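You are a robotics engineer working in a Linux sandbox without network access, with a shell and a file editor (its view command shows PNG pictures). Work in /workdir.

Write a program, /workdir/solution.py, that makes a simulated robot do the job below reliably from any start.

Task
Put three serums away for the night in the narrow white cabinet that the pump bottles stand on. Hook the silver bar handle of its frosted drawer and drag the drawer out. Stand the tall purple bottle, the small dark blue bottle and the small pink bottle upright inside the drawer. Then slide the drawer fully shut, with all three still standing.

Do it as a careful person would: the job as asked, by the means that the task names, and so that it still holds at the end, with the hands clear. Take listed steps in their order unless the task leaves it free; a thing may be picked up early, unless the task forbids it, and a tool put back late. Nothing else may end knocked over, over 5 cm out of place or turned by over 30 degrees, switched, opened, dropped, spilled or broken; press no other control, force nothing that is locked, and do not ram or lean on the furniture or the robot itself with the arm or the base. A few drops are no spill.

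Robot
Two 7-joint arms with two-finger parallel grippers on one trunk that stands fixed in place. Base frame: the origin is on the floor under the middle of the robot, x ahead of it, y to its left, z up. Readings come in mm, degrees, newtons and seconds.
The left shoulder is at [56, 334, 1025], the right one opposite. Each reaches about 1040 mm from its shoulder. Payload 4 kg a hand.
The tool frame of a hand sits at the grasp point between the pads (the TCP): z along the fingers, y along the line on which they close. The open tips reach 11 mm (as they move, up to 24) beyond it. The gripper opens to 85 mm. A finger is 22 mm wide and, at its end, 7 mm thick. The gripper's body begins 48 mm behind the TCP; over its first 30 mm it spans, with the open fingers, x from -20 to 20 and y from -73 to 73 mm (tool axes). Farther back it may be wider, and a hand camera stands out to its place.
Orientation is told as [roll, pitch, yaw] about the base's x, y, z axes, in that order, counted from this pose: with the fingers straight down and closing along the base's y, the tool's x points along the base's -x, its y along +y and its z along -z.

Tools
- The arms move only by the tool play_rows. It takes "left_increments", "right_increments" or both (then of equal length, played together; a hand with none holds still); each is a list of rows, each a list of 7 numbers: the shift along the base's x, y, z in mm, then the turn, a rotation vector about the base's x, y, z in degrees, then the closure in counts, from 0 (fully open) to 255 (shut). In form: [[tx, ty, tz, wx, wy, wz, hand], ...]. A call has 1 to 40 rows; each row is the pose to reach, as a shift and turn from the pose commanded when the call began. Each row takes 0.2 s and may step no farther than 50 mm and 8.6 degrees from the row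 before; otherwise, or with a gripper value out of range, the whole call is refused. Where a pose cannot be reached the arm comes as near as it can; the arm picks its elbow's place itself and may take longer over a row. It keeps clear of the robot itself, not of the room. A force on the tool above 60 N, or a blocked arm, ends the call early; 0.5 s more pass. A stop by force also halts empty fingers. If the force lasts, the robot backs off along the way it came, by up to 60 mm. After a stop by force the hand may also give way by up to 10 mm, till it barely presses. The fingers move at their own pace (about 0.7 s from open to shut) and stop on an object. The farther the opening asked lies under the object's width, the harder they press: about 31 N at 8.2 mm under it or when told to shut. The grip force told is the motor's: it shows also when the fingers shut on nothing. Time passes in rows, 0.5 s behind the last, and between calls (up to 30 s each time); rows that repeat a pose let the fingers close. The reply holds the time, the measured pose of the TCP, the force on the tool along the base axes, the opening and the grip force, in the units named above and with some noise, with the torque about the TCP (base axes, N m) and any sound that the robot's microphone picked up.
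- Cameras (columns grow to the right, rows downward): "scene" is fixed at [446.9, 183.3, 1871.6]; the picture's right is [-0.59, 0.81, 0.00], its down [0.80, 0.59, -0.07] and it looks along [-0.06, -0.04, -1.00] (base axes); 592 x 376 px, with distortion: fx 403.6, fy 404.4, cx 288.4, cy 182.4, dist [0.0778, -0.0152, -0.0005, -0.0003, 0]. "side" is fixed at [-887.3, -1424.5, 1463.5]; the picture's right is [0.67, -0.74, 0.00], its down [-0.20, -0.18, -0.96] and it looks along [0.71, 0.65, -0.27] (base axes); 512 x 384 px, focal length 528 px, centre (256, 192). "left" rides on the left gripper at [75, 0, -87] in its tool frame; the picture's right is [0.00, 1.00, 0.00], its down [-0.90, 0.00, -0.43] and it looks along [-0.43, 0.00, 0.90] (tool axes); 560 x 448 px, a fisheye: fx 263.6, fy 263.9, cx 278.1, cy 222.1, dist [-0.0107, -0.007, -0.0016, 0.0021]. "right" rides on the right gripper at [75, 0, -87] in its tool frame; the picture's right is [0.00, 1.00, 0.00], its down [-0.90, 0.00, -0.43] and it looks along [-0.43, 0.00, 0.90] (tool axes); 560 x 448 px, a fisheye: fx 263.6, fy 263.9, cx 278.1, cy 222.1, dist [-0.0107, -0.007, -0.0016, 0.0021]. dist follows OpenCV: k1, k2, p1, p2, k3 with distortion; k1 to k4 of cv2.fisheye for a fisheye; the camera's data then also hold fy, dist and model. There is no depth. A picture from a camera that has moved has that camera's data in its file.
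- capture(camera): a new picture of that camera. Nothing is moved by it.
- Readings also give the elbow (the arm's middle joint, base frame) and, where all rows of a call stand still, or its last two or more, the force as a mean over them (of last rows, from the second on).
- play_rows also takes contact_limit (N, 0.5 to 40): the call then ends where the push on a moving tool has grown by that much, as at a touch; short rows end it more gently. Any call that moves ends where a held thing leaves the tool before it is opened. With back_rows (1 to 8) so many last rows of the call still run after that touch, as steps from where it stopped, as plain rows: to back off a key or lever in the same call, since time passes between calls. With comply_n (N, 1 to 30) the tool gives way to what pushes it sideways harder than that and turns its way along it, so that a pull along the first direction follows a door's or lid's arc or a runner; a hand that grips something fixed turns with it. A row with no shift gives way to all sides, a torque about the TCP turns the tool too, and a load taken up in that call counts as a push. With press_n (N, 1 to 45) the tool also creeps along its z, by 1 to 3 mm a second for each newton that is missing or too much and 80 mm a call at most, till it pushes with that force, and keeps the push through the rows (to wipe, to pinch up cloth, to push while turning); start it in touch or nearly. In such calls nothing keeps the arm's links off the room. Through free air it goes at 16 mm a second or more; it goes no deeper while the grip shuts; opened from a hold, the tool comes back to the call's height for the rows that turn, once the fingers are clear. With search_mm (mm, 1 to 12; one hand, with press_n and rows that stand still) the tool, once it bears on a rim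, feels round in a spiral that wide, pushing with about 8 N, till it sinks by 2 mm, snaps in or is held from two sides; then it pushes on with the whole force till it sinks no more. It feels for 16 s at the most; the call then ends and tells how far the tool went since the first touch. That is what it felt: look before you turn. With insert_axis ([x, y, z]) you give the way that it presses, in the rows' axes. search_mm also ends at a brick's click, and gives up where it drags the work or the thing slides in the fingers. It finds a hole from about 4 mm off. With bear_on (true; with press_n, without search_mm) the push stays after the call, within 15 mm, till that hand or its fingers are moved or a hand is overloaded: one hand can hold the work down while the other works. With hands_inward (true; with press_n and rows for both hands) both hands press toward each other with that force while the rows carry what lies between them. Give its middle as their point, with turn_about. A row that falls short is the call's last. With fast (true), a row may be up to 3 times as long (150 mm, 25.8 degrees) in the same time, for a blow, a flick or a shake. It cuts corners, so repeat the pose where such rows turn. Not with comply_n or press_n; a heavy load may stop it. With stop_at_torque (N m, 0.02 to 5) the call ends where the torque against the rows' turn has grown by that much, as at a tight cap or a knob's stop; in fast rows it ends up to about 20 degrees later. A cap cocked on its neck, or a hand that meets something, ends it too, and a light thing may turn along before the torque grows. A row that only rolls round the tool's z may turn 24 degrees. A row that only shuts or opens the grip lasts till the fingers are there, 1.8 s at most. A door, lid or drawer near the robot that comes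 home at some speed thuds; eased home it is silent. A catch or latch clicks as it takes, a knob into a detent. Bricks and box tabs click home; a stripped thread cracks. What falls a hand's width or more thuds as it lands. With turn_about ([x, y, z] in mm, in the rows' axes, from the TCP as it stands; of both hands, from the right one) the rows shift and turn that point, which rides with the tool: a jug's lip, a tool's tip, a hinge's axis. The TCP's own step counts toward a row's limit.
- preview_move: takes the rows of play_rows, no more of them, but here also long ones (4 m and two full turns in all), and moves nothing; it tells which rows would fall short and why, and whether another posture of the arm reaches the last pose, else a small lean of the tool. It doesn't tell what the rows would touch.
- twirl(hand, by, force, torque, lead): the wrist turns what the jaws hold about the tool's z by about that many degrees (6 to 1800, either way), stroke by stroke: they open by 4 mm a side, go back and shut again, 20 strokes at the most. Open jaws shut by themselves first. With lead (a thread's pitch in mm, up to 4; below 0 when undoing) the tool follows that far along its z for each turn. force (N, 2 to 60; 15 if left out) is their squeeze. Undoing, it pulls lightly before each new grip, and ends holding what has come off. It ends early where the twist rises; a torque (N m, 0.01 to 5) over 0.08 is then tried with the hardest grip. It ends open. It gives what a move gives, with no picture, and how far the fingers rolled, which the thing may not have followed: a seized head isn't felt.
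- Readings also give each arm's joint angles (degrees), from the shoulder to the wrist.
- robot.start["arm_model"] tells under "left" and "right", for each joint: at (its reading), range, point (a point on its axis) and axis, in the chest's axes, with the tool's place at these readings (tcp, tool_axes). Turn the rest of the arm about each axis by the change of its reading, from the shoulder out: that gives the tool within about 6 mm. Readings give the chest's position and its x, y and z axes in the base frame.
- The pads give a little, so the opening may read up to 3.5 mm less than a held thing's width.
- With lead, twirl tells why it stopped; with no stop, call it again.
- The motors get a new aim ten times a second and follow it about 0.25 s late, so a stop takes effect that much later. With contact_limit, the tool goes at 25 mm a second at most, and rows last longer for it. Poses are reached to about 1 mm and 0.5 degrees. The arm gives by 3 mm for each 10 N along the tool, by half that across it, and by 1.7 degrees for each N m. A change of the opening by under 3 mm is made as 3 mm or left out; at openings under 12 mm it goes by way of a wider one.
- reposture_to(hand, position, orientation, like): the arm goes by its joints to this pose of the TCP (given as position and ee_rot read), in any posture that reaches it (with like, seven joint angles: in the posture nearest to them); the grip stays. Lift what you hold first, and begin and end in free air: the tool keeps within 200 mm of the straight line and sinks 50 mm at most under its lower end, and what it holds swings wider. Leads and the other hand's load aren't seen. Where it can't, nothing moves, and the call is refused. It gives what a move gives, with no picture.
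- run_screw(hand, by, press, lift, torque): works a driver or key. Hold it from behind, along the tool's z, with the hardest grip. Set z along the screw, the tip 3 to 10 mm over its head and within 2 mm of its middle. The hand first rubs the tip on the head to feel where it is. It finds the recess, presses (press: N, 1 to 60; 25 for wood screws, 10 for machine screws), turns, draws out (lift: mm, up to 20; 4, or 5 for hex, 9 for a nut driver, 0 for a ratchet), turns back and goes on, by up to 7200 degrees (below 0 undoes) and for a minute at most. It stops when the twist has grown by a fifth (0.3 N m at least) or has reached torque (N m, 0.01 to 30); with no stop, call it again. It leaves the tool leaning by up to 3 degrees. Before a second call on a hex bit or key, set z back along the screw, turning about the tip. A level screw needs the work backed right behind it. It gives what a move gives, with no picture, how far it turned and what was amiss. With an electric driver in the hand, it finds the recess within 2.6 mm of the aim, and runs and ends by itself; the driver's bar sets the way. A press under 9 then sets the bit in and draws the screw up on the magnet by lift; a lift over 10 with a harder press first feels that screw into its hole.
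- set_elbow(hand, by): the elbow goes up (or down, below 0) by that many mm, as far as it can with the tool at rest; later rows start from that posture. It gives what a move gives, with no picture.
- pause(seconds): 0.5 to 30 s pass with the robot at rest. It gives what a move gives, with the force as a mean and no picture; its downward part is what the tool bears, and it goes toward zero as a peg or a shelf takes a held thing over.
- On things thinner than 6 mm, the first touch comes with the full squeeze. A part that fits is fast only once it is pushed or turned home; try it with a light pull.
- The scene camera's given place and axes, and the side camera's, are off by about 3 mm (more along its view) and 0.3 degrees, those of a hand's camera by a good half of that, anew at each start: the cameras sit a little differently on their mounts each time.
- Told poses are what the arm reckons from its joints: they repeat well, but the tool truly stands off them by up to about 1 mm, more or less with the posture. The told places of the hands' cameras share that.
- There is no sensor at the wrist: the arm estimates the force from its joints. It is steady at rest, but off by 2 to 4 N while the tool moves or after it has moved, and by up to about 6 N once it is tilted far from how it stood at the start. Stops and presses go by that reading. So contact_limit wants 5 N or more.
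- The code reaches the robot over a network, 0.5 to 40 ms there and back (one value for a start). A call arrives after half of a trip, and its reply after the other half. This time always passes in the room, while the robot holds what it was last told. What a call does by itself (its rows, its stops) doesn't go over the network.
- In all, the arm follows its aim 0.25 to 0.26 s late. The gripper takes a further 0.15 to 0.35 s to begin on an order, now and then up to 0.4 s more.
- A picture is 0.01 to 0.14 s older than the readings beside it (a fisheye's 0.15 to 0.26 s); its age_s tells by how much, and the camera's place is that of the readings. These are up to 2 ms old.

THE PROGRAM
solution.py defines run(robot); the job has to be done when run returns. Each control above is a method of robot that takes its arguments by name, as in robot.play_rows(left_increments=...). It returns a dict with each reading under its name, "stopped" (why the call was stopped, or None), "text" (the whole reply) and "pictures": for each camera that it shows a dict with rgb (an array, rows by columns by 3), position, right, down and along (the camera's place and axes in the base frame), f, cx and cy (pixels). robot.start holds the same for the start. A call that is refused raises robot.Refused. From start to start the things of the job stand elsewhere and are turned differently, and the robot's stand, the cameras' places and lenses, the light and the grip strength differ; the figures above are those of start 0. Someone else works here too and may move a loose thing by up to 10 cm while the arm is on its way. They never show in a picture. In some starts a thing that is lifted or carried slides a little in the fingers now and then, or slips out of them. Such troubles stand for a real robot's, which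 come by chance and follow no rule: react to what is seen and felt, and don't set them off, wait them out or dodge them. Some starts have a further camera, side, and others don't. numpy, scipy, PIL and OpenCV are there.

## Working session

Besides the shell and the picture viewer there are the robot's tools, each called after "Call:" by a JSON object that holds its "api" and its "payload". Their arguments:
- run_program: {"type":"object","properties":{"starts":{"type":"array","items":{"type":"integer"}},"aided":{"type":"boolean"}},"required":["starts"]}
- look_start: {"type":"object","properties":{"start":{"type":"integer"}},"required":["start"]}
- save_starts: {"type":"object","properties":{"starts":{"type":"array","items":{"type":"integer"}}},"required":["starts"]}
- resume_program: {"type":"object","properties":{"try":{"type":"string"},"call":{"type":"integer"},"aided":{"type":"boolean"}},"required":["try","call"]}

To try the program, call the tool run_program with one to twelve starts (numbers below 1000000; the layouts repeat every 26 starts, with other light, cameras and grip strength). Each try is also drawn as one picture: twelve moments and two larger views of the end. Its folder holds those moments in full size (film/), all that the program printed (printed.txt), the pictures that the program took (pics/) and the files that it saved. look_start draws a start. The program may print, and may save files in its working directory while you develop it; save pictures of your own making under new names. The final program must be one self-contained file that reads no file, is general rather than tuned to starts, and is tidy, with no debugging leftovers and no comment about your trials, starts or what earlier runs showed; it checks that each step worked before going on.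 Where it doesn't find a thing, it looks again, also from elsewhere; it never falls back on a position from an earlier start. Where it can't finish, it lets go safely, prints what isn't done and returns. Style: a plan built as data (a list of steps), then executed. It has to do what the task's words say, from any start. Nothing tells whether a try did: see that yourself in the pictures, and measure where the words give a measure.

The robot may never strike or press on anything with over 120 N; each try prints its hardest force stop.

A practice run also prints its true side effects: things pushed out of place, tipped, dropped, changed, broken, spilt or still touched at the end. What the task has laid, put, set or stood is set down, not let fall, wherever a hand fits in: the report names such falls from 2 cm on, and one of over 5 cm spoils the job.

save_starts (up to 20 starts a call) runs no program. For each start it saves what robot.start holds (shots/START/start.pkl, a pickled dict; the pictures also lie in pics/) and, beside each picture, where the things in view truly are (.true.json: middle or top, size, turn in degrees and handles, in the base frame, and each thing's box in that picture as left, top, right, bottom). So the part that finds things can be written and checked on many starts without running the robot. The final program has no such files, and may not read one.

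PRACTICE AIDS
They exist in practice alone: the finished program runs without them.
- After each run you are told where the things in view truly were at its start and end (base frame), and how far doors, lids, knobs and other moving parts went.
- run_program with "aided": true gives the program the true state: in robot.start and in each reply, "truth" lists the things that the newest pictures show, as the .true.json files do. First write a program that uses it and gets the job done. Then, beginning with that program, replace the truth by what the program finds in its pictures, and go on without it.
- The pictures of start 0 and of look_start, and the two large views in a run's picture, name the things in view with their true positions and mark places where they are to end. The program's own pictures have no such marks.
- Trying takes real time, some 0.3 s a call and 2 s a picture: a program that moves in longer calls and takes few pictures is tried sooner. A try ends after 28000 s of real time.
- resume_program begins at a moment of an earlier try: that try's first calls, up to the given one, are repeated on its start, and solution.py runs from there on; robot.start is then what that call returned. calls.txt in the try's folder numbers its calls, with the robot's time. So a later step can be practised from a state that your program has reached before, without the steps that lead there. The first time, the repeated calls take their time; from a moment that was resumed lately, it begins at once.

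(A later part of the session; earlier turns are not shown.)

Call:
{"api": "run_program", "payload": {"starts": [0,1,2,3,4,5,6,7,8,9,10,11], "aided": true}}

```text
start 0: the program ran to its end; ended at 39 s after 20 calls; force stops 0; side effects: none; picture: runs/009_start0/film.png
truly, at the start (base frame, mm): serum cabinet drawer middle [829.0, 172.0, 647.0], slid to 0.0 (shut 0.0, open 330.0); serum bottle middle [661.0, 151.0, 982.0], turned 42.0 degrees; serum bottle middle [706.0, 114.0, 955.0], turned -135.0 degrees; serum bottle middle [868.0, -8.0, 958.0], turned -64.0 degrees
truly, at the end (base frame, mm): serum cabinet drawer middle [829.0, 172.0, 647.0], slid to 0.0 (shut 0.0, open 330.0); serum bottle middle [661.0, 151.0, 982.0], turned 42.0 degrees; serum bottle middle [706.0, 114.0, 955.0], turned -135.0 degrees; serum bottle middle [868.0, -8.0, 958.0], turned -64.0 degrees; serum bottle cap middle [661.0, 151.0, 1051.0], turned 42.0 degrees; serum bottle cap middle [742.0, 288.0, 1016.0], turned -53.0 degrees; serum bottle cap middle [706.0, 114.0, 1000.0], turned -135.0 degrees; cleanser bottle cap middle [829.0, 361.0, 1053.0], turned -41.0 degrees; serum bottle middle [742.0, 288.0, 963.0], turned -53.0 degrees; serum bottle middle [745.0, 209.0, 959.0], turned -55.0 degrees; serum bottle middle [833.0, 190.0, 966.0], turned -41.0 degrees; serum bottle cap middle [866.0, 405.0, 1048.0], turned -50.0 degrees; serum bottle middle [804.0, 237.0, 965.0], turned -57.0 degrees; cleanser bottle middle [829.0, 361.0, 984.0], turned -41.0 degrees; serum bottle middle [894.0, 126.0, 986.0], turned -42.0 degrees; serum bottle middle [855.0, 267.0, 986.0], turned -53.0 degrees
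truly, parts that move: serum cabinet drawer slides from 0 (shut) to 330 (open) mm: 0 at the start, 0 to 0 on the way, 0 at the end
 right t 38.8 p [661.6   4.9 700.4] err [-0.1  0.2 -0.6] [-0.1 -0.   0.2] F [-1.7  0.5 -1.2] T [-0.02, -0.23, -0.3] w 23.5 0.1 q [ -7.2  78.3 -54.3  92.6 -54.7 -27.7  19.8] el [467.1, -390.1, 1115.0] None

start 1: the program ran to its end; ended at 42 s after 20 calls; force stops 0; side effects: none; picture: runs/009_start1/film.png
truly, at the start (base frame, mm): serum cabinet drawer middle [829.0, 172.0, 647.0], slid to 0.0 (shut 0.0, open 330.0); serum bottle middle [672.0, 165.0, 982.0], turned 176.0 degrees; serum bottle middle [793.0, 129.0, 955.0], turned -135.0 degrees; serum bottle middle [789.0, 69.0, 958.0], turned 48.0 degrees; serum bottle cap middle [672.0, 165.0, 1051.0], turned 176.0 degrees
truly, at the end (base frame, mm): serum cabinet drawer middle [829.0, 172.0, 647.0], slid to 0.0 (shut 0.0, open 330.0); serum bottle middle [672.0, 165.0, 982.0], turned 176.0 degrees; serum bottle middle [793.0, 129.0, 955.0], turned -135.0 degrees; serum bottle middle [789.0, 69.0, 958.0], turned 48.0 degrees; serum bottle cap middle [672.0, 165.0, 1051.0], turned 176.0 degrees; serum bottle cap middle [793.0, 129.0, 1000.0], turned -135.0 degrees; serum bottle cap middle [829.0, 303.0, 1016.0], turned -53.0 degrees; serum bottle middle [832.0, 223.0, 959.0], turned -55.0 degrees; serum bottle middle [829.0, 303.0, 963.0], turned -53.0 degrees; navy towel middle [752.0, 83.0, 311.0], its own corners [[789.0, 296.0, 348.0], [611.0, 122.0, 182.0], [782.0, -61.0, 176.0], [961.0, 117.0, 348.0]], 62% lying open; cleanser bottle cap middle [916.0, 376.0, 1053.0], turned -41.0 degrees; serum bottle middle [921.0, 205.0, 966.0],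 turned -41.0 degrees; serum bottle middle [891.0, 252.0, 965.0], turned -57.0 degrees
truly, parts that move: serum cabinet drawer slides from 0 (shut) to 330 (open) mm: 0 at the start, 0 to 0 on the way, 0 at the end
 right t 42.4 p [661.1   4.8 700.6] err [-0.6  0.1 -0.4] [ 0.   0.  -0.2] F [-1.  -0.7  0.5] T [0.15, -0.15, -0.2] w 23.0 0.0 q [ -7.9  79.3 -56.   92.8 -54.3 -29.3  20.5] el [468.0, -395.0, 1108.0] None

start 2: the program ran to its end; ended at 42 s after 20 calls; force stops 0; side effects: none; picture: runs/009_start2/film.png
truly, at the start (base frame, mm): serum cabinet drawer middle [935.0, 137.0, 647.0], slid to 0.0 (shut 0.0, open 330.0); serum bottle middle [757.0, 166.0, 982.0], turned -163.0 degrees; serum bottle middle [803.0, 88.0, 955.0], turned -135.0 degrees; serum bottle middle [950.0, -32.0, 958.0], turned -81.0 degrees; serum bottle cap middle [757.0, 166.0, 1051.0], turned -163.0 degrees
truly, at the end (base frame, mm): serum cabinet drawer middle [935.0, 137.0, 647.0], slid to 0.0 (shut 0.0, open 330.0); serum bottle middle [757.0, 166.0, 982.0], turned -163.0 degrees; serum bottle middle [803.0, 88.0, 955.0], turned -135.0 degrees; serum bottle middle [950.0, -32.0, 958.0], turned -81.0 degrees; serum bottle cap middle [803.0, 88.0, 1000.0], turned -135.0 degrees; serum bottle cap middle [757.0, 166.0, 1051.0], turned -163.0 degrees; serum bottle middle [842.0, 182.0, 959.0], turned -55.0 degrees; serum bottle middle [930.0, 164.0, 966.0], turned -41.0 degrees; serum bottle cap middle [839.0, 261.0, 1016.0], turned -53.0 degrees; serum bottle middle [901.0, 211.0, 965.0], turned -57.0 degrees; serum bottle middle [991.0, 99.0, 986.0], turned -42.0 degrees; serum bottle middle [839.0, 261.0, 963.0], turned -53.0 degrees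; navy towel middle [858.0, 48.0, 311.0], its own corners [[895.0, 261.0, 348.0], [717.0, 87.0, 182.0], [888.0, -96.0, 176.0], [1067.0, 81.0, 348.0]], 62% lying open; cleanser bottle cap middle [927.0, 335.0, 1053.0], turned -41.0 degrees; toner bottle middle [1000.0, 185.0, 986.0], turned -50.0 degrees; serum bottle middle [952.0, 240.0, 986.0], turned -53.0 degrees
truly, parts that move: serum cabinet drawer slides from 0 (shut) to 330 (open) mm: 0 at the start, 0 to 0 on the way, 0 at the end
 right t 41.5 p [767.7 -30.  700.7] err [-0.   0.3 -0.3] [-0.1 -0.1  0.2] F [-0.3  2.4  1.5] T [-0.32, 0.07, 0.02] w 23.8 0.0 q [  5.8  70.3 -19.6  72.2 -40.9   7.4 -12.7] el [454.0, -296.0, 1169.1] None

start 3: the program ran to its end; ended at 44 s after 20 calls; force stops 0; side effects: none; picture: runs/009_start3/film.png
truly, at the start (base frame, mm): serum cabinet drawer middle [900.0, 172.0, 647.0], slid to 0.0 (shut 0.0, open 330.0); serum bottle middle [876.0, -18.0, 982.0], turned -150.0 degrees; serum bottle middle [866.0, 131.0, 955.0], turned -135.0 degrees; serum bottle middle [752.0, 163.0, 958.0], turned 79.0 degrees
truly, at the end (base frame, mm): serum cabinet drawer middle [900.0, 172.0, 647.0], slid to 0.0 (shut 0.0, open 330.0); serum bottle middle [876.0, -18.0, 982.0], turned -150.0 degrees; serum bottle middle [866.0, 131.0, 955.0], turned -135.0 degrees; serum bottle middle [752.0, 163.0, 958.0], turned 79.0 degrees; serum bottle cap middle [866.0, 131.0, 1000.0], turned -135.0 degrees; serum bottle middle [905.0, 225.0, 959.0], turned -55.0 degrees; serum bottle cap middle [876.0, -18.0, 1051.0], turned -150.0 degrees; navy towel middle [822.0, 83.0, 311.0], its own corners [[859.0, 296.0, 348.0], [682.0, 122.0, 182.0], [853.0, -61.0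, 176.0], [1032.0, 117.0, 348.0]], 62% lying open; serum bottle cap middle [902.0, 305.0, 1016.0], turned -53.0 degrees; serum bottle middle [993.0, 207.0, 966.0], turned -41.0 degrees; serum bottle middle [902.0, 305.0, 963.0], turned -53.0 degrees; serum bottle middle [964.0, 254.0, 965.0], turned -57.0 degrees
truly, parts that move: serum cabinet drawer slides from 0 (shut) to 330 (open) mm: 0 at the start, 0 to 0 on the way, 0 at the end
 right t 44.5 p [732.5   6.2 701.6] err [-0.2  1.5  0.6] [0.1 0.1 0.1] F [-0.5  0.3  1.4] T [-0.18, -0.15, -0.21] w 23.2 0.0 q [  7.9  69.2 -23.   77.8 -51.8   0.5  -3.1] el [448.9, -281.9, 1177.0] None

start 4: the program ran to its end; ended at 43 s after 20 calls; force stops 0; side effects: none; picture: runs/009_start4/film.png
truly, at the start (base frame, mm): serum cabinet drawer middle [900.0, 172.0, 647.0], slid to 0.0 (shut 0.0, open 330.0); serum bottle middle [738.0, 205.0, 982.0], turned 66.0 degrees; serum bottle middle [836.0, 100.0, 955.0], turned -135.0 degrees; serum bottle middle [868.0, 41.0, 958.0], turned 128.0 degrees; serum bottle cap middle [738.0, 205.0, 1051.0], turned 66.0 degrees; serum bottle cap middle [836.0, 100.0, 1000.0], turned -135.0 degrees
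truly, at the end (base frame, mm): serum cabinet drawer middle [900.0, 172.0, 647.0], slid to 0.0 (shut 0.0, open 330.0); serum bottle middle [738.0, 205.0, 982.0], turned 66.0 degrees; serum bottle middle [836.0, 100.0, 955.0], turned -135.0 degrees; serum bottle middle [868.0, 41.0, 958.0], turned 128.0 degrees; serum bottle cap middle [738.0, 205.0, 1051.0], turned 66.0 degrees; serum bottle cap middle [836.0, 100.0, 1000.0], turned -135.0 degrees; serum bottle middle [875.0, 194.0, 959.0], turned -55.0 degrees; serum bottle middle [962.0, 176.0, 966.0], turned -41.0 degrees; serum bottle middle [870.0, 274.0, 963.0], turned -53.0 degrees; serum bottle cap middle [870.0, 274.0, 1016.0], turned -53.0 degrees; serum bottle middle [933.0, 223.0, 965.0], turned -57.0 degrees; navy towel middle [822.0, 83.0, 311.0], its own corners [[859.0, 296.0, 348.0], [682.0, 122.0, 182.0], [853.0, -61.0, 176.0], [1032.0, 116.0, 348.0]], 62% lying open; serum bottle middle [1023.0, 112.0, 986.0], turned -42.0 degrees; cleanser bottle cap middle [959.0, 348.0, 1053.0], turned -41.0 degrees
truly, parts that move: serum cabinet drawer slides from 0 (shut) to 330 (open) mm: 0 at the start, 0 to 0 on the way, 0 at the end
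 right t 42.8 p [732.9   4.7 702. ] err [ 0.2 -0.   1. ] [ 0.1  0.1 -0.3] F [-0.3 -0.4  1.1] T [0.01, 0.01, -0.02] w 23.9 0.2 q [  7.7  69.1 -23.2  78.1 -54.5   0.1  -0.5] el [449.1, -283.0, 1177.0] None

start 5: the program ran to its end; ended at 40 s after 20 calls; force stops 0; side effects: none; picture: runs/009_start5/film.png
truly, at the start (base frame, mm): serum cabinet drawer middle [829.0, 172.0, 647.0], slid to 0.0 (shut 0.0, open 330.0); serum bottle middle [807.0, 60.0, 982.0], turned -175.0 degrees; serum bottle middle [718.0, 54.0, 955.0], turned -135.0 degrees; serum bottle middle [701.0, 197.0, 958.0], turned -39.0 degrees; serum bottle cap middle [754.0, 228.0, 1016.0], turned -53.0 degrees; serum bottle cap middle [718.0, 54.0, 1000.0], turned -135.0 degrees; serum bottle middle [754.0, 228.0, 963.0], turned -53.0 degrees; serum bottle middle [757.0, 148.0, 959.0], turned -55.0 degrees; serum bottle cap middle [807.0, 60.0, 1051.0], turned -175.0 degrees
truly, at the end (base frame, mm): serum cabinet drawer middle [829.0, 172.0, 647.0], slid to 0.0 (shut 0.0, open 330.0); serum bottle middle [807.0, 60.0, 982.0], turned -175.0 degrees; serum bottle middle [718.0, 54.0, 955.0], turned -135.0 degrees; serum bottle middle [701.0, 197.0, 958.0], turned -39.0 degrees; serum bottle cap middle [718.0, 54.0, 1000.0], turned -135.0 degrees; serum bottle middle [757.0, 148.0, 959.0], turned -55.0 degrees; serum bottle cap middle [754.0, 228.0, 1016.0], turned -53.0 degrees; serum bottle middle [845.0, 130.0, 966.0], turned -41.0 degrees; cleanser bottle cap middle [841.0, 301.0, 1053.0], turned -41.0 degrees; serum bottle middle [754.0, 228.0, 963.0], turned -53.0 degrees; serum bottle middle [816.0, 177.0, 965.0], turned -57.0 degrees; serum bottle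 cap middle [879.0, 345.0, 1048.0], turned -50.0 degrees; serum bottle middle [906.0, 66.0, 986.0], turned -42.0 degrees; serum bottle cap middle [807.0, 60.0, 1051.0], turned -175.0 degrees; cleanser bottle middle [841.0, 301.0, 984.0], turned -41.0 degrees; serum bottle middle [867.0, 207.0, 986.0], turned -53.0 degrees
truly, parts that move: serum cabinet drawer slides from 0 (shut) to 330 (open) mm: 0 at the start, 0 to 0 on the way, 0 at the end
 right t 40.1 p [661.5   4.3 701.3] err [-0.2 -0.4  0.3] [ 0.   0.  -0.3] F [ 0.2 -2.5  3.4] T [-0.02, 0.45, 0.12] w 23.7 0.1 q [ -7.4  78.5 -54.8  92.9 -54.1 -28.4  19.1] el [467.0, -391.1, 1113.0] None

start 6: the program ran to its end; ended at 41 s after 20 calls; force stops 0; side effects: none; picture: runs/009_start6/film.png
truly, at the start (base frame, mm): serum cabinet drawer middle [900.0, 172.0, 647.0], slid to 0.0 (shut 0.0, open 330.0); serum bottle middle [846.0, 3.0, 982.0], turned -114.0 degrees; serum bottle middle [864.0, 129.0, 955.0], turned -135.0 degrees; serum bottle middle [938.0, 2.0, 958.0], turned 106.0 degrees
truly, at the end (base frame, mm): serum cabinet drawer middle [900.0, 172.0, 647.0], slid to 0.0 (shut 0.0, open 330.0); serum bottle middle [846.0, 3.0, 982.0], turned -114.0 degrees; serum bottle middle [864.0, 129.0, 955.0], turned -135.0 degrees; serum bottle middle [938.0, 2.0, 958.0], turned 106.0 degrees; serum bottle cap middle [864.0, 129.0, 1000.0], turned -135.0 degrees; serum bottle cap middle [846.0, 3.0, 1051.0], turned -114.0 degrees; serum bottle middle [903.0, 223.0, 959.0], turned -55.0 degrees; navy towel middle [822.0, 83.0, 311.0], its own corners [[859.0, 296.0, 348.0], [682.0, 122.0, 182.0], [853.0, -61.0, 176.0], [1032.0, 117.0, 348.0]], 62% lying open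; serum bottle cap middle [899.0, 303.0, 1016.0], turned -53.0 degrees; serum bottle middle [991.0, 205.0, 966.0], turned -41.0 degrees; serum bottle middle [899.0, 303.0, 963.0], turned -53.0 degrees; serum bottle middle [962.0, 252.0, 965.0], turned -57.0 degrees; serum bottle middle [1051.0, 141.0, 986.0], turned -42.0 degrees
truly, parts that move: serum cabinet drawer slides from 0 (shut) to 330 (open) mm: 0 at the start, 0 to 0 on the way, 0 at the end
 right t 41.3 p [733.1   4.2 700.5] err [ 0.4 -0.5 -0.5] [-0.2  0.2 -0.1] F [-1.2 -2.  -0.3] T [0.26, -0.32, 0.17] w 23.3 0.0 q [  8.3  69.  -22.2  77.7 -54.    1.   -1.5] el [449.0, -279.9, 1178.1] None

start 7: the program ran to its end; ended at 42 s after 20 calls; force stops 0; side effects: none; picture: runs/009_start7/film.png
truly, at the start (base frame, mm): serum cabinet drawer middle [865.0, 207.0, 647.0], slid to 0.0 (shut 0.0, open 330.0); serum bottle middle [652.0, 212.0, 982.0], turned -71.0 degrees; serum bottle middle [729.0, 162.0, 955.0], turned -135.0 degrees; serum bottle middle [815.0, 131.0, 958.0], turned 55.0 degrees; serum bottle cap middle [652.0, 212.0, 1051.0], turned -71.0 degrees; serum bottle cap middle [729.0, 162.0, 1000.0], turned -135.0 degrees
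truly, at the end (base frame, mm): serum cabinet drawer middle [865.0, 207.0, 647.0], slid to 0.0 (shut 0.0, open 330.0); serum bottle middle [652.0, 212.0, 982.0], turned -71.0 degrees; serum bottle middle [729.0, 162.0, 955.0], turned -135.0 degrees; serum bottle middle [815.0, 131.0, 958.0], turned 55.0 degrees; serum bottle cap middle [652.0, 212.0, 1051.0], turned -71.0 degrees; serum bottle cap middle [764.0, 336.0, 1016.0], turned -53.0 degrees; serum bottle cap middle [729.0, 162.0, 1000.0], turned -135.0 degrees; serum bottle middle [768.0, 256.0, 959.0], turned -55.0 degrees; serum bottle middle [764.0, 336.0, 963.0], turned -53.0 degrees; cleanser bottle cap middle [852.0, 410.0, 1053.0], turned -41.0 degrees; serum bottle middle [856.0, 238.0, 966.0], turned -41.0 degrees; serum bottle middle [827.0, 285.0, 965.0], turned -57.0 degrees; serum bottle middle [917.0, 173.0, 986.0], turned -42.0 degrees; serum bottle cap middle [889.0, 453.0, 1048.0], turned -50.0 degrees; cleanser bottle middle [852.0, 410.0, 984.0], turned -41.0 degrees; navy towel middle [787.0, 118.0, 311.0], its own corners [[824.0, 332.0, 348.0], [646.0, 157.0, 182.0], [817.0, -26.0, 176.0], [997.0, 152.0, 348.0]], 62% lying open
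truly, parts that move: serum cabinet drawer slides from 0 (shut) to 330 (open) mm: 0 at the start, 0 to 0 on the way, 0 at the end
 right t 42.2 p [697.7  39.9 700.9] err [-0.   0.2 -0.1] [-0.   0.   0.3] F [-1.1  1.6  0.2] T [-0.42, -0.01, -0.18] w 23.7 0.1 q [  2.1  74.5 -43.1  82.1 -66.4 -17.1  22.4] el [463.9, -321.9, 1141.2] None

start 8: the program ran to its end; ended at 42 s after 20 calls; force stops 0; side effects: none; picture: runs/009_start8/film.png
truly, at the start (base frame, mm): serum cabinet drawer middle [900.0, 172.0, 647.0], slid to 0.0 (shut 0.0, open 330.0); serum bottle middle [866.0, 57.0, 982.0], turned -38.0 degrees; serum bottle middle [860.0, 125.0, 955.0], turned -135.0 degrees; serum bottle middle [786.0, 217.0, 958.0], turned -15.0 degrees
truly, at the end (base frame, mm): serum cabinet drawer middle [900.0, 172.0, 647.0], slid to 0.0 (shut 0.0, open 330.0); serum bottle middle [866.0, 57.0, 982.0], turned -38.0 degrees; serum bottle middle [860.0, 125.0, 955.0], turned -135.0 degrees; serum bottle middle [786.0, 217.0, 958.0], turned -15.0 degrees; serum bottle cap middle [860.0, 125.0, 1000.0], turned -135.0 degrees; serum bottle middle [899.0, 219.0, 959.0], turned -55.0 degrees; serum bottle cap middle [866.0, 57.0, 1051.0], turned -38.0 degrees; navy towel middle [822.0, 83.0, 311.0], its own corners [[859.0, 296.0, 348.0], [682.0, 122.0, 182.0], [853.0, -61.0, 176.0], [1032.0, 117.0, 348.0]], 62% lying open; serum bottle cap middle [894.0, 298.0, 1016.0], turned -53.0 degrees; serum bottle middle [986.0, 200.0, 966.0], turned -41.0 degrees; serum bottle middle [894.0, 298.0, 963.0], turned -53.0 degrees; serum bottle middle [957.0, 247.0, 965.0], turned -57.0 degrees; serum bottle middle [1047.0, 137.0, 986.0], turned -42.0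 degrees
truly, parts that move: serum cabinet drawer slides from 0 (shut) to 330 (open) mm: 0 at the start, 0 to 0 on the way, 0 at the end
 right t 41.7 p [732.8   5.4 702. ] err [0.1 0.7 1. ] [ 0.3 -0.3 -0.1] F [ 0.5 -1.  -0.8] T [0.15, -0.04, 0.12] w 24.0 0.0 q [  6.9  69.5 -24.7  78.3 -52.3  -0.8  -1.4] el [451.1, -289.1, 1174.0] None

start 9: the program ran to its end; ended at 44 s after 20 calls; force stops 0; side effects: none; picture: runs/009_start9/film.png
truly, at the start (base frame, mm): serum cabinet drawer middle [900.0, 172.0, 647.0], slid to 0.0 (shut 0.0, open 330.0); serum bottle middle [817.0, 174.0, 982.0], turned 109.0 degrees; serum bottle middle [853.0, 118.0, 955.0], turned -135.0 degrees; serum bottle middle [863.0, -16.0, 958.0], turned -125.0 degrees; serum bottle cap middle [817.0, 174.0, 1051.0], turned 109.0 degrees; serum bottle cap middle [853.0, 118.0, 1000.0], turned -135.0 degrees
truly, at the end (base frame, mm): serum cabinet drawer middle [900.0, 172.0, 647.0], slid to 0.0 (shut 0.0, open 330.0); serum bottle middle [817.0, 174.0, 982.0], turned 109.0 degrees; serum bottle middle [853.0, 118.0, 955.0], turned -135.0 degrees; serum bottle middle [863.0, -16.0, 958.0], turned -125.0 degrees; serum bottle cap middle [853.0, 118.0, 1000.0], turned -135.0 degrees; serum bottle cap middle [817.0, 174.0, 1051.0], turned 109.0 degrees; serum bottle middle [892.0, 212.0, 959.0], turned -55.0 degrees; navy towel middle [822.0, 83.0, 311.0], its own corners [[859.0, 296.0, 348.0], [682.0, 122.0, 182.0], [853.0, -61.0, 176.0], [1032.0, 117.0, 348.0]], 62% lying open; serum bottle cap middle [889.0, 292.0, 1016.0], turned -53.0 degrees; serum bottle middle [980.0, 194.0, 966.0], turned -41.0 degrees; serum bottle middle [889.0, 292.0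, 963.0], turned -53.0 degrees; serum bottle middle [951.0, 241.0, 965.0], turned -57.0 degrees; serum bottle middle [1041.0, 130.0, 986.0], turned -42.0 degrees
truly, parts that move: serum cabinet drawer slides from 0 (shut) to 330 (open) mm: 0 at the start, 0 to 0 on the way, 0 at the end
 right t 43.6 p [732.7   5.2 701.4] err [-0.   0.5  0.4] [ 0.2 -0.2 -0.2] F [-2.6  0.   1.3] T [-0.1, -0.01, -0.11] w 23.6 0.0 q [  7.   69.5 -24.5  78.2 -51.8  -0.8  -2. ] el [450.9, -288.1, 1174.9] None

start 10: the program ran to its end; ended at 42 s after 20 calls; force stops 0; side effects: none; picture: runs/009_start10/film.png
truly, at the start (base frame, mm): serum cabinet drawer middle [900.0, 172.0, 647.0], slid to 0.0 (shut 0.0, open 330.0); serum bottle middle [724.0, 205.0, 982.0], turned 88.0 degrees; serum bottle middle [777.0, 114.0, 955.0], turned -135.0 degrees; serum bottle middle [901.0, 106.0, 958.0], turned 173.0 degrees; serum bottle cap middle [724.0, 205.0, 1051.0], turned 88.0 degrees
truly, at the end (base frame, mm): serum cabinet drawer middle [900.0, 172.0, 647.0], slid to 0.0 (shut 0.0, open 330.0); serum bottle middle [724.0, 205.0, 982.0], turned 88.0 degrees; serum bottle middle [777.0, 114.0, 955.0], turned -135.0 degrees; serum bottle middle [901.0, 106.0, 958.0], turned 173.0 degrees; serum bottle cap middle [724.0, 205.0, 1051.0], turned 88.0 degrees; serum bottle cap middle [777.0, 114.0, 1000.0], turned -135.0 degrees; serum bottle middle [816.0, 208.0, 959.0], turned -55.0 degrees; serum bottle cap middle [813.0, 287.0, 1016.0], turned -53.0 degrees; serum bottle middle [904.0, 190.0, 966.0], turned -41.0 degrees; serum bottle middle [875.0, 237.0, 965.0], turned -57.0 degrees; serum bottle middle [965.0, 125.0, 986.0], turned -42.0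 degrees; serum bottle middle [813.0, 287.0, 963.0], turned -53.0 degrees; cleanser bottle cap middle [901.0, 361.0, 1053.0], turned -41.0 degrees; navy towel middle [822.0, 83.0, 311.0], its own corners [[859.0, 296.0, 348.0], [682.0, 122.0, 182.0], [853.0, -61.0, 176.0], [1032.0, 117.0, 348.0]], 62% lying open; toner bottle middle [974.0, 212.0, 986.0], turned -50.0 degrees; serum bottle middle [926.0, 266.0, 986.0], turned -53.0 degrees
truly, parts that move: serum cabinet drawer slides from 0 (shut) to 330 (open) mm: 0 at the start, 0 to 0 on the way, 0 at the end
 right t 41.9 p [732.7   5.  701.9] err [-0.   0.3  0.9] [-0.1  0.1 -0.1] F [ 0.5 -1.1 -0.5] T [0.18, -0.32, -0.18] w 23.2 0.1 q [  7.8  69.1 -23.   78.  -53.3   0.4  -1.6] el [449.2, -282.9, 1177.1] None

start 11: the program ran to its end; ended at 43 s after 20 calls; force stops 0; side effects: none; picture: runs/009_start11/film.png
truly, at the start (base frame, mm): serum cabinet drawer middle [935.0, 207.0, 647.0], slid to 0.0 (shut 0.0, open 330.0); serum bottle middle [768.0, 238.0, 982.0], turned 114.0 degrees; serum bottle middle [818.0, 83.0, 955.0], turned -135.0 degrees; serum bottle middle [877.0, 118.0, 958.0], turned 144.0 degrees; serum bottle cap middle [768.0, 238.0, 1051.0], turned 114.0 degrees; serum bottle cap middle [818.0, 83.0, 1000.0], turned -135.0 degrees
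truly, at the end (base frame, mm): serum cabinet drawer middle [935.0, 207.0, 647.0], slid to 0.0 (shut 0.0, open 330.0); serum bottle middle [768.0, 238.0, 982.0], turned 114.0 degrees; serum bottle middle [818.0, 83.0, 955.0], turned -135.0 degrees; serum bottle middle [877.0, 118.0, 958.0], turned 144.0 degrees; serum bottle cap middle [768.0, 238.0, 1051.0], turned 114.0 degrees; serum bottle middle [857.0, 177.0, 959.0], turned -55.0 degrees; serum bottle cap middle [818.0, 83.0, 1000.0], turned -135.0 degrees; serum bottle middle [945.0, 159.0, 966.0], turned -41.0 degrees; serum bottle middle [853.0, 256.0, 963.0], turned -53.0 degrees; serum bottle middle [915.0, 205.0, 965.0], turned -57.0 degrees; serum bottle middle [1005.0, 95.0, 986.0], turned -42.0 degrees; serum bottle cap middle [853.0, 256.0, 1016.0], turned -53.0 degrees; serum bottle middle [967.0, 236.0, 986.0], turned -53.0 degrees; toner bottle middle [1014.0, 180.0, 986.0], turned -50.0 degrees; navy towel middle [858.0, 118.0, 311.0], its own corners [[895.0, 332.0, 348.0], [717.0, 157.0, 182.0], [888.0, -26.0, 176.0], [1067.0, 152.0, 348.0]], 62% lying open; serum bottle middle [1073.0, 118.0, 986.0], turned -47.0 degrees
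truly, parts that move: serum cabinet drawer slides from 0 (shut) to 330 (open) mm: 0 at the start, 0 to 0 on the way, 0 at the end
 right t 43.0 p [767.3  39.8 701.5] err [-0.4  0.1  0.5] [ 0.1 -0.1 -0.2] F [-0.7 -2.7 -0.8] T [0.42, -0.33, 0.19] w 23.2 0.0 q [ 17.4  70.8  -9.8  66.5 -50.4  10.3 -15.5] el [440.8, -217.1, 1164.0] None
```

```bash
cd /workdir; ls; cat base.py; cat ex.py; cat cam.py; cat mont.py
```

```text
base.py
cam.py
ex.py
kin.py
mont.py
pics
runs
shots
solution.py
start0
summ.py
tmp
import numpy as np, pickle, cv2
from scipy.spatial.transform import Rotation as Rot
from scipy.optimize import least_squares
np.set_printoptions(precision=1,suppress=True,linewidth=200)
R0=np.diag([-1.,1,-1])
UP=np.array([0,0,1.])
def rot(axis,deg):
    a=np.asarray(axis,float);a=a/np.linalg.norm(a);t=np.radians(deg)
    K=np.array([[0,-a[2],a[1]],[a[2],0,-a[0]],[-a[1],a[0],0]])
    return np.eye(3)+np.sin(t)*K+(1-np.cos(t))*K@K
def aim(yaw,pitch):
    y,p=np.radians(yaw),np.radians(pitch)
    z=np.array([np.cos(y)*np.cos(p),np.sin(y)*np.cos(p),-np.sin(p)])
    x=np.array([np.cos(y)*np.sin(p),np.sin(y)*np.sin(p),np.cos(p)])
    return np.c_[x,np.cross(z,x),z]
def toR(e): return Rot.from_euler('xyz',e,degrees=True).as_matrix()@R0
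def toE(R): return Rot.from_matrix(R@R0).as_euler('xyz',degrees=True)
def rv(R): return Rot.from_matrix(R).as_rotvec(degrees=True)
def vr(v): return Rot.from_rotvec(v,degrees=True).as_matrix()
class Arm:
    def __init__(s,start,h):
        m=start['arm_model'][h];C=np.array(start['chest axes']).T;c=np.array(start['chest position'])
        s.at=np.array(m['at']);s.rng=np.array(m['range']);s.P=np.array(m['point'])@C.T+c;s.A=np.array(m['axis'])@C.T
        s.tcp=C@np.array(m['tcp'])+c;s.T=C@np.array(m['tool_axes']).T
    def fk(s,q):
        R=np.eye(3);t=np.zeros(3);pts=[];ax=[]
        for i in range(7):
            pts.append(R@s.P[i]+t);ax.append(R@s.A[i])
            Ri=rot(s.A[i],q[i]-s.at[i]);t=t+R@(s.P[i]-Ri@s.P[i]);R=R@Ri
        return R@s.tcp+t,R@s.T,np.array(pts),np.array(ax)
    def ik(s,p,R,q0,w=0.02):
        def f(q):
            a,b,_,_=s.fk(q)
            return np.r_[a-p,Rot.from_matrix(b@R.T).as_rotvec()*300,w*(q-q0)]
        r=least_squares(f,np.clip(q0,s.rng[:,0]+1,s.rng[:,1]-1),bounds=(s.rng[:,0],s.rng[:,1]))
        return r.x,np.linalg.norm(r.fun[:6])
class Hand:
    def __init__(s,robot,name):
        s.robot=robot;s.name=name;s.arm=Arm(robot.start,name);s.read(robot.start);s.p,s.R=s.mp,s.mR
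        s.grip=0 if s.width>84 else int(np.clip(255*(85-s.width)/85,0,255))
    def read(s,r):
        n=s.name;s.last=r
        s.mp=np.array(r[n+'_position'],float);s.mR=toR(r[n+'_ee_rot']);s.q=np.array(r[n+'_joint angles'])
        s.width=r[n+'_gripper_width'];s.F=np.array(r[n+'_ft_force']);s.gf=r[n+'_grasp_force']
    def show(s,tag=''):
        r=s.last;n=s.name
        print(tag,n,'t',r['clock'],'p',s.mp,'err',s.mp-s.p,rv(s.mR@s.R.T),'F',s.F,'T',r[n+'_wrist_torque'],'w',s.width,s.gf,'q',s.q,'el',r[n+'_elbow'],r['stopped'])
    def play(s,poses,**kw):
        for i in range(0,len(poses),40):
            ch=poses[i:i+40]
            rows=[[*map(float,p-s.p),*map(float,rv(R@s.R.T)),int(g)] for p,R,g in ch]
            r=s.robot.play_rows(**{s.name+'_increments':rows},**kw);s.read(r)
            s.grip=ch[-1][2]
            if r['stopped'] or 'comply_n' in kw or 'press_n' in kw:
                s.p,s.R=s.mp,s.mR
                if r['stopped']: print('STOP',r['text']);return r
            else:
                s.p,s.R=ch[-1][0],ch[-1][1]
                if np.linalg.norm(s.p-s.mp)>10: print('SHORT',r['text']);raise RuntimeError('short')
        return r
    def go(s,p=None,R=None,g=None,step=30,ang=7,hold=0,**kw):
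        p=s.p if p is None else np.array(p,float);R=s.R if R is None else R;g=s.grip if g is None else g
        w=rv(R@s.R.T);n=int(max(1,np.ceil(np.linalg.norm(p-s.p)/step),np.ceil(np.linalg.norm(w)/ang)))
        return s.play([(s.p+(p-s.p)*k/n,vr(w*k/n)@s.R,g) for k in range(1,n+1)]+[(p,R,g)]*hold,**kw)
    def roll(s,deg):
        n=int(np.ceil(abs(deg)/20))
        return s.play([(s.p,s.R@rot([0,0,1],deg*k/n),s.grip) for k in range(1,n+1)])
    def repose(s,p,R,like):
        q,e=s.arm.ik(np.array(p,float),R,np.array(like,float));print('like',q,e)
        r=s.robot.reposture_to(hand=s.name,position=[float(x) for x in p],orientation=[float(x) for x in toE(R)],like=[float(x) for x in q]);s.read(r);s.p,s.R=np.array(p,float),R
        return r
def run(robot):
    L,Rr=Hand(robot,'left'),Hand(robot,'right')
    log=[]
    def cap(c,tag=''):
        r=robot.capture(camera=c);r['tag']=tag;log.append(r);return r
    d=[t for t in robot.start['truth'] if 'handles' in t][0];h=np.array(d['handles'][0]);h[2]=0
    A=np.array([1,1,0])/2**.5;B=np.array([-1,1,0])/2**.5
    def W(a,b,z): return h+A*a+B*b+UP*z
    log.append(dict(robot.start,tag='start'))
    like=[-40,35,-55,110,-20,-40,-20]
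    for H,p,y in ((L,[540,350,1220],-20),(Rr,[560,-250,1220],25)):
        H.go([H.p[0],np.sign(H.p[1])*max(abs(H.p[1]),250),1250]);
        r=robot.reposture_to(hand=H.name,position=p,orientation=[float(x) for x in toE(aim(y,25))],like=like);H.read(r);H.p,H.R=H.mp,H.mR;
        cap(H.name,'home')
    cap('scene','home')
    L.go(W(50,150,1190),aim(-20,35));cap('left','L2')
    L.go([540,350,1220],aim(-20,25))
    Rr.go(W(-90,70,1140),aim(30,18));cap('right','R2')
    Rr.go(W(-100,-130,1130),aim(55,15));cap('right','R1')
    Rr.go(W(-130,-20,1000),aim(45,18));Rr.go(W(-130,0,750),aim(45,20));cap('right','front')
    G=aim(45,50)@rot([0,0,1],90)
    Rr.go(W(0,0,655)-G[:,2]*130,G,g=185)
    Rr.go(W(0,0,655)-G[:,2]*60,G,g=185);Rr.show();cap('right','hook50')
    pickle.dump(log,open('log.pkl','wb'))
import numpy as np,cv2,json,pickle
def load(png):
    c=json.load(open(png[:-4]+'.json'));c['rgb']=cv2.imread(png)[:,:,::-1].copy();return c
def project(c,P):
    P=np.asarray(P,float);M=np.array([c['right'],c['down'],c['along']],float)
    X=(P-np.array(c['position']))@M.T
    x,y,z=X[...,0],X[...,1],X[...,2];k=c.get('dist');fy=c.get('fy',c['f'])
    if c.get('model')=='fisheye':
        r=np.hypot(x,y)+1e-9;t=np.arctan2(r,z);t2=t*t
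        s=t*(1+t2*(k[0]+t2*(k[1]+t2*(k[2]+t2*k[3]))))/r;a,b=x*s,y*s
    else:
        a,b=x/z,y/z
        if k is not None:
            r2=np.minimum(a*a+b*b,2);s=1+r2*(k[0]+r2*(k[1]+r2*k[4]))
            a,b=a*s+2*k[2]*a*b+k[3]*(r2+2*a*a),b*s+k[2]*(r2+2*b*b)+2*k[3]*a*b
    return np.stack([c['cx']+c['f']*a,c['cy']+fy*b],-1)
def ray(c,px):
    px=np.asarray(px,float).reshape(-1,1,2);K=np.array([[c['f'],0,c['cx']],[0,c.get('fy',c['f']),c['cy']],[0,0,1]])
    if c.get('model')=='fisheye': n=cv2.fisheye.undistortPoints(px,K,np.array(c['dist'],float))
    else: n=cv2.undistortPoints(px,K,np.array(c.get('dist',[0]*5),float))
    d=np.c_[n[:,0],np.ones(len(n))]@np.array([c['right'],c['down'],c['along']])
    return d/np.linalg.norm(d,axis=1)[:,None]
def rectify(c,o,e1,e2,r1,r2,res=1.0,grid=50):
    s=np.arange(r1[0],r1[1],res*np.sign(r1[1]-r1[0]));t=np.arange(r2[0],r2[1],res*np.sign(r2[1]-r2[0]))
    P=np.array(o)+s[None,:,None]*np.array(e1)+t[:,None,None]*np.array(e2)
    m=project(c,P).astype(np.float32)
    im=cv2.remap(np.ascontiguousarray(c['rgb'][:,:,::-1]),m[...,0],m[...,1],cv2.INTER_CUBIC)
    if grid:
        for g in range(-1500,1500,grid):
            i=np.argmin(abs(s-g))
            if abs(s[i]-g)<res: im[::3,i]=(0,0,255);cv2.putText(im,str(g),(i+2,12),0,0.4,(255,0,0))
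            i=np.argmin(abs(t-g))
            if abs(t[i]-g)<res: im[i,::3]=(0,0,255);cv2.putText(im,str(g),(2,i-2),0,0.4,(255,0,0))
    return im
A=np.array([1,1,0])/2**.5;B=np.array([-1,1,0])/2**.5;Z=np.array([0,0,1.])
def tri(cs,pxs):
    M=np.zeros((3,3));v=np.zeros(3)
    for c,p in zip(cs,pxs):
        d=ray(c,p)[0];N=np.eye(3)-np.outer(d,d);M+=N;v+=N@np.array(c['position'])
    X=np.linalg.solve(M,v);return X,[np.round(project(c,X)-p,1) for c,p in zip(cs,pxs)]
import sys,cv2,numpy as np
def mont(files,out,cols=3,scale=1.0,labels=None):
    ims=[cv2.imread(f) if isinstance(f,str) else f for f in files]
    ims=[cv2.resize(i,None,fx=scale,fy=scale,interpolation=cv2.INTER_CUBIC) if scale!=1 else i.copy() for i in ims]
    h=max(i.shape[0] for i in ims);w=max(i.shape[1] for i in ims)
    rows=(len(ims)+cols-1)//cols
    M=np.zeros((rows*h,cols*w,3),np.uint8)
    for k,i in enumerate(ims):
        if labels is not None: cv2.putText(i,str(labels[k]),(5,18),0,0.6,(0,255,0),2)
        M[k//cols*h:k//cols*h+i.shape[0],k%cols*w:k%cols*w+i.shape[1]]=i
    cv2.imwrite(out,M)
if __name__=='__main__':
    mont(sys.argv[4:],sys.argv[1],int(sys.argv[2]),float(sys.argv[3]),[f.split('/')[-1][:-4] for f in sys.argv[4:]])
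```

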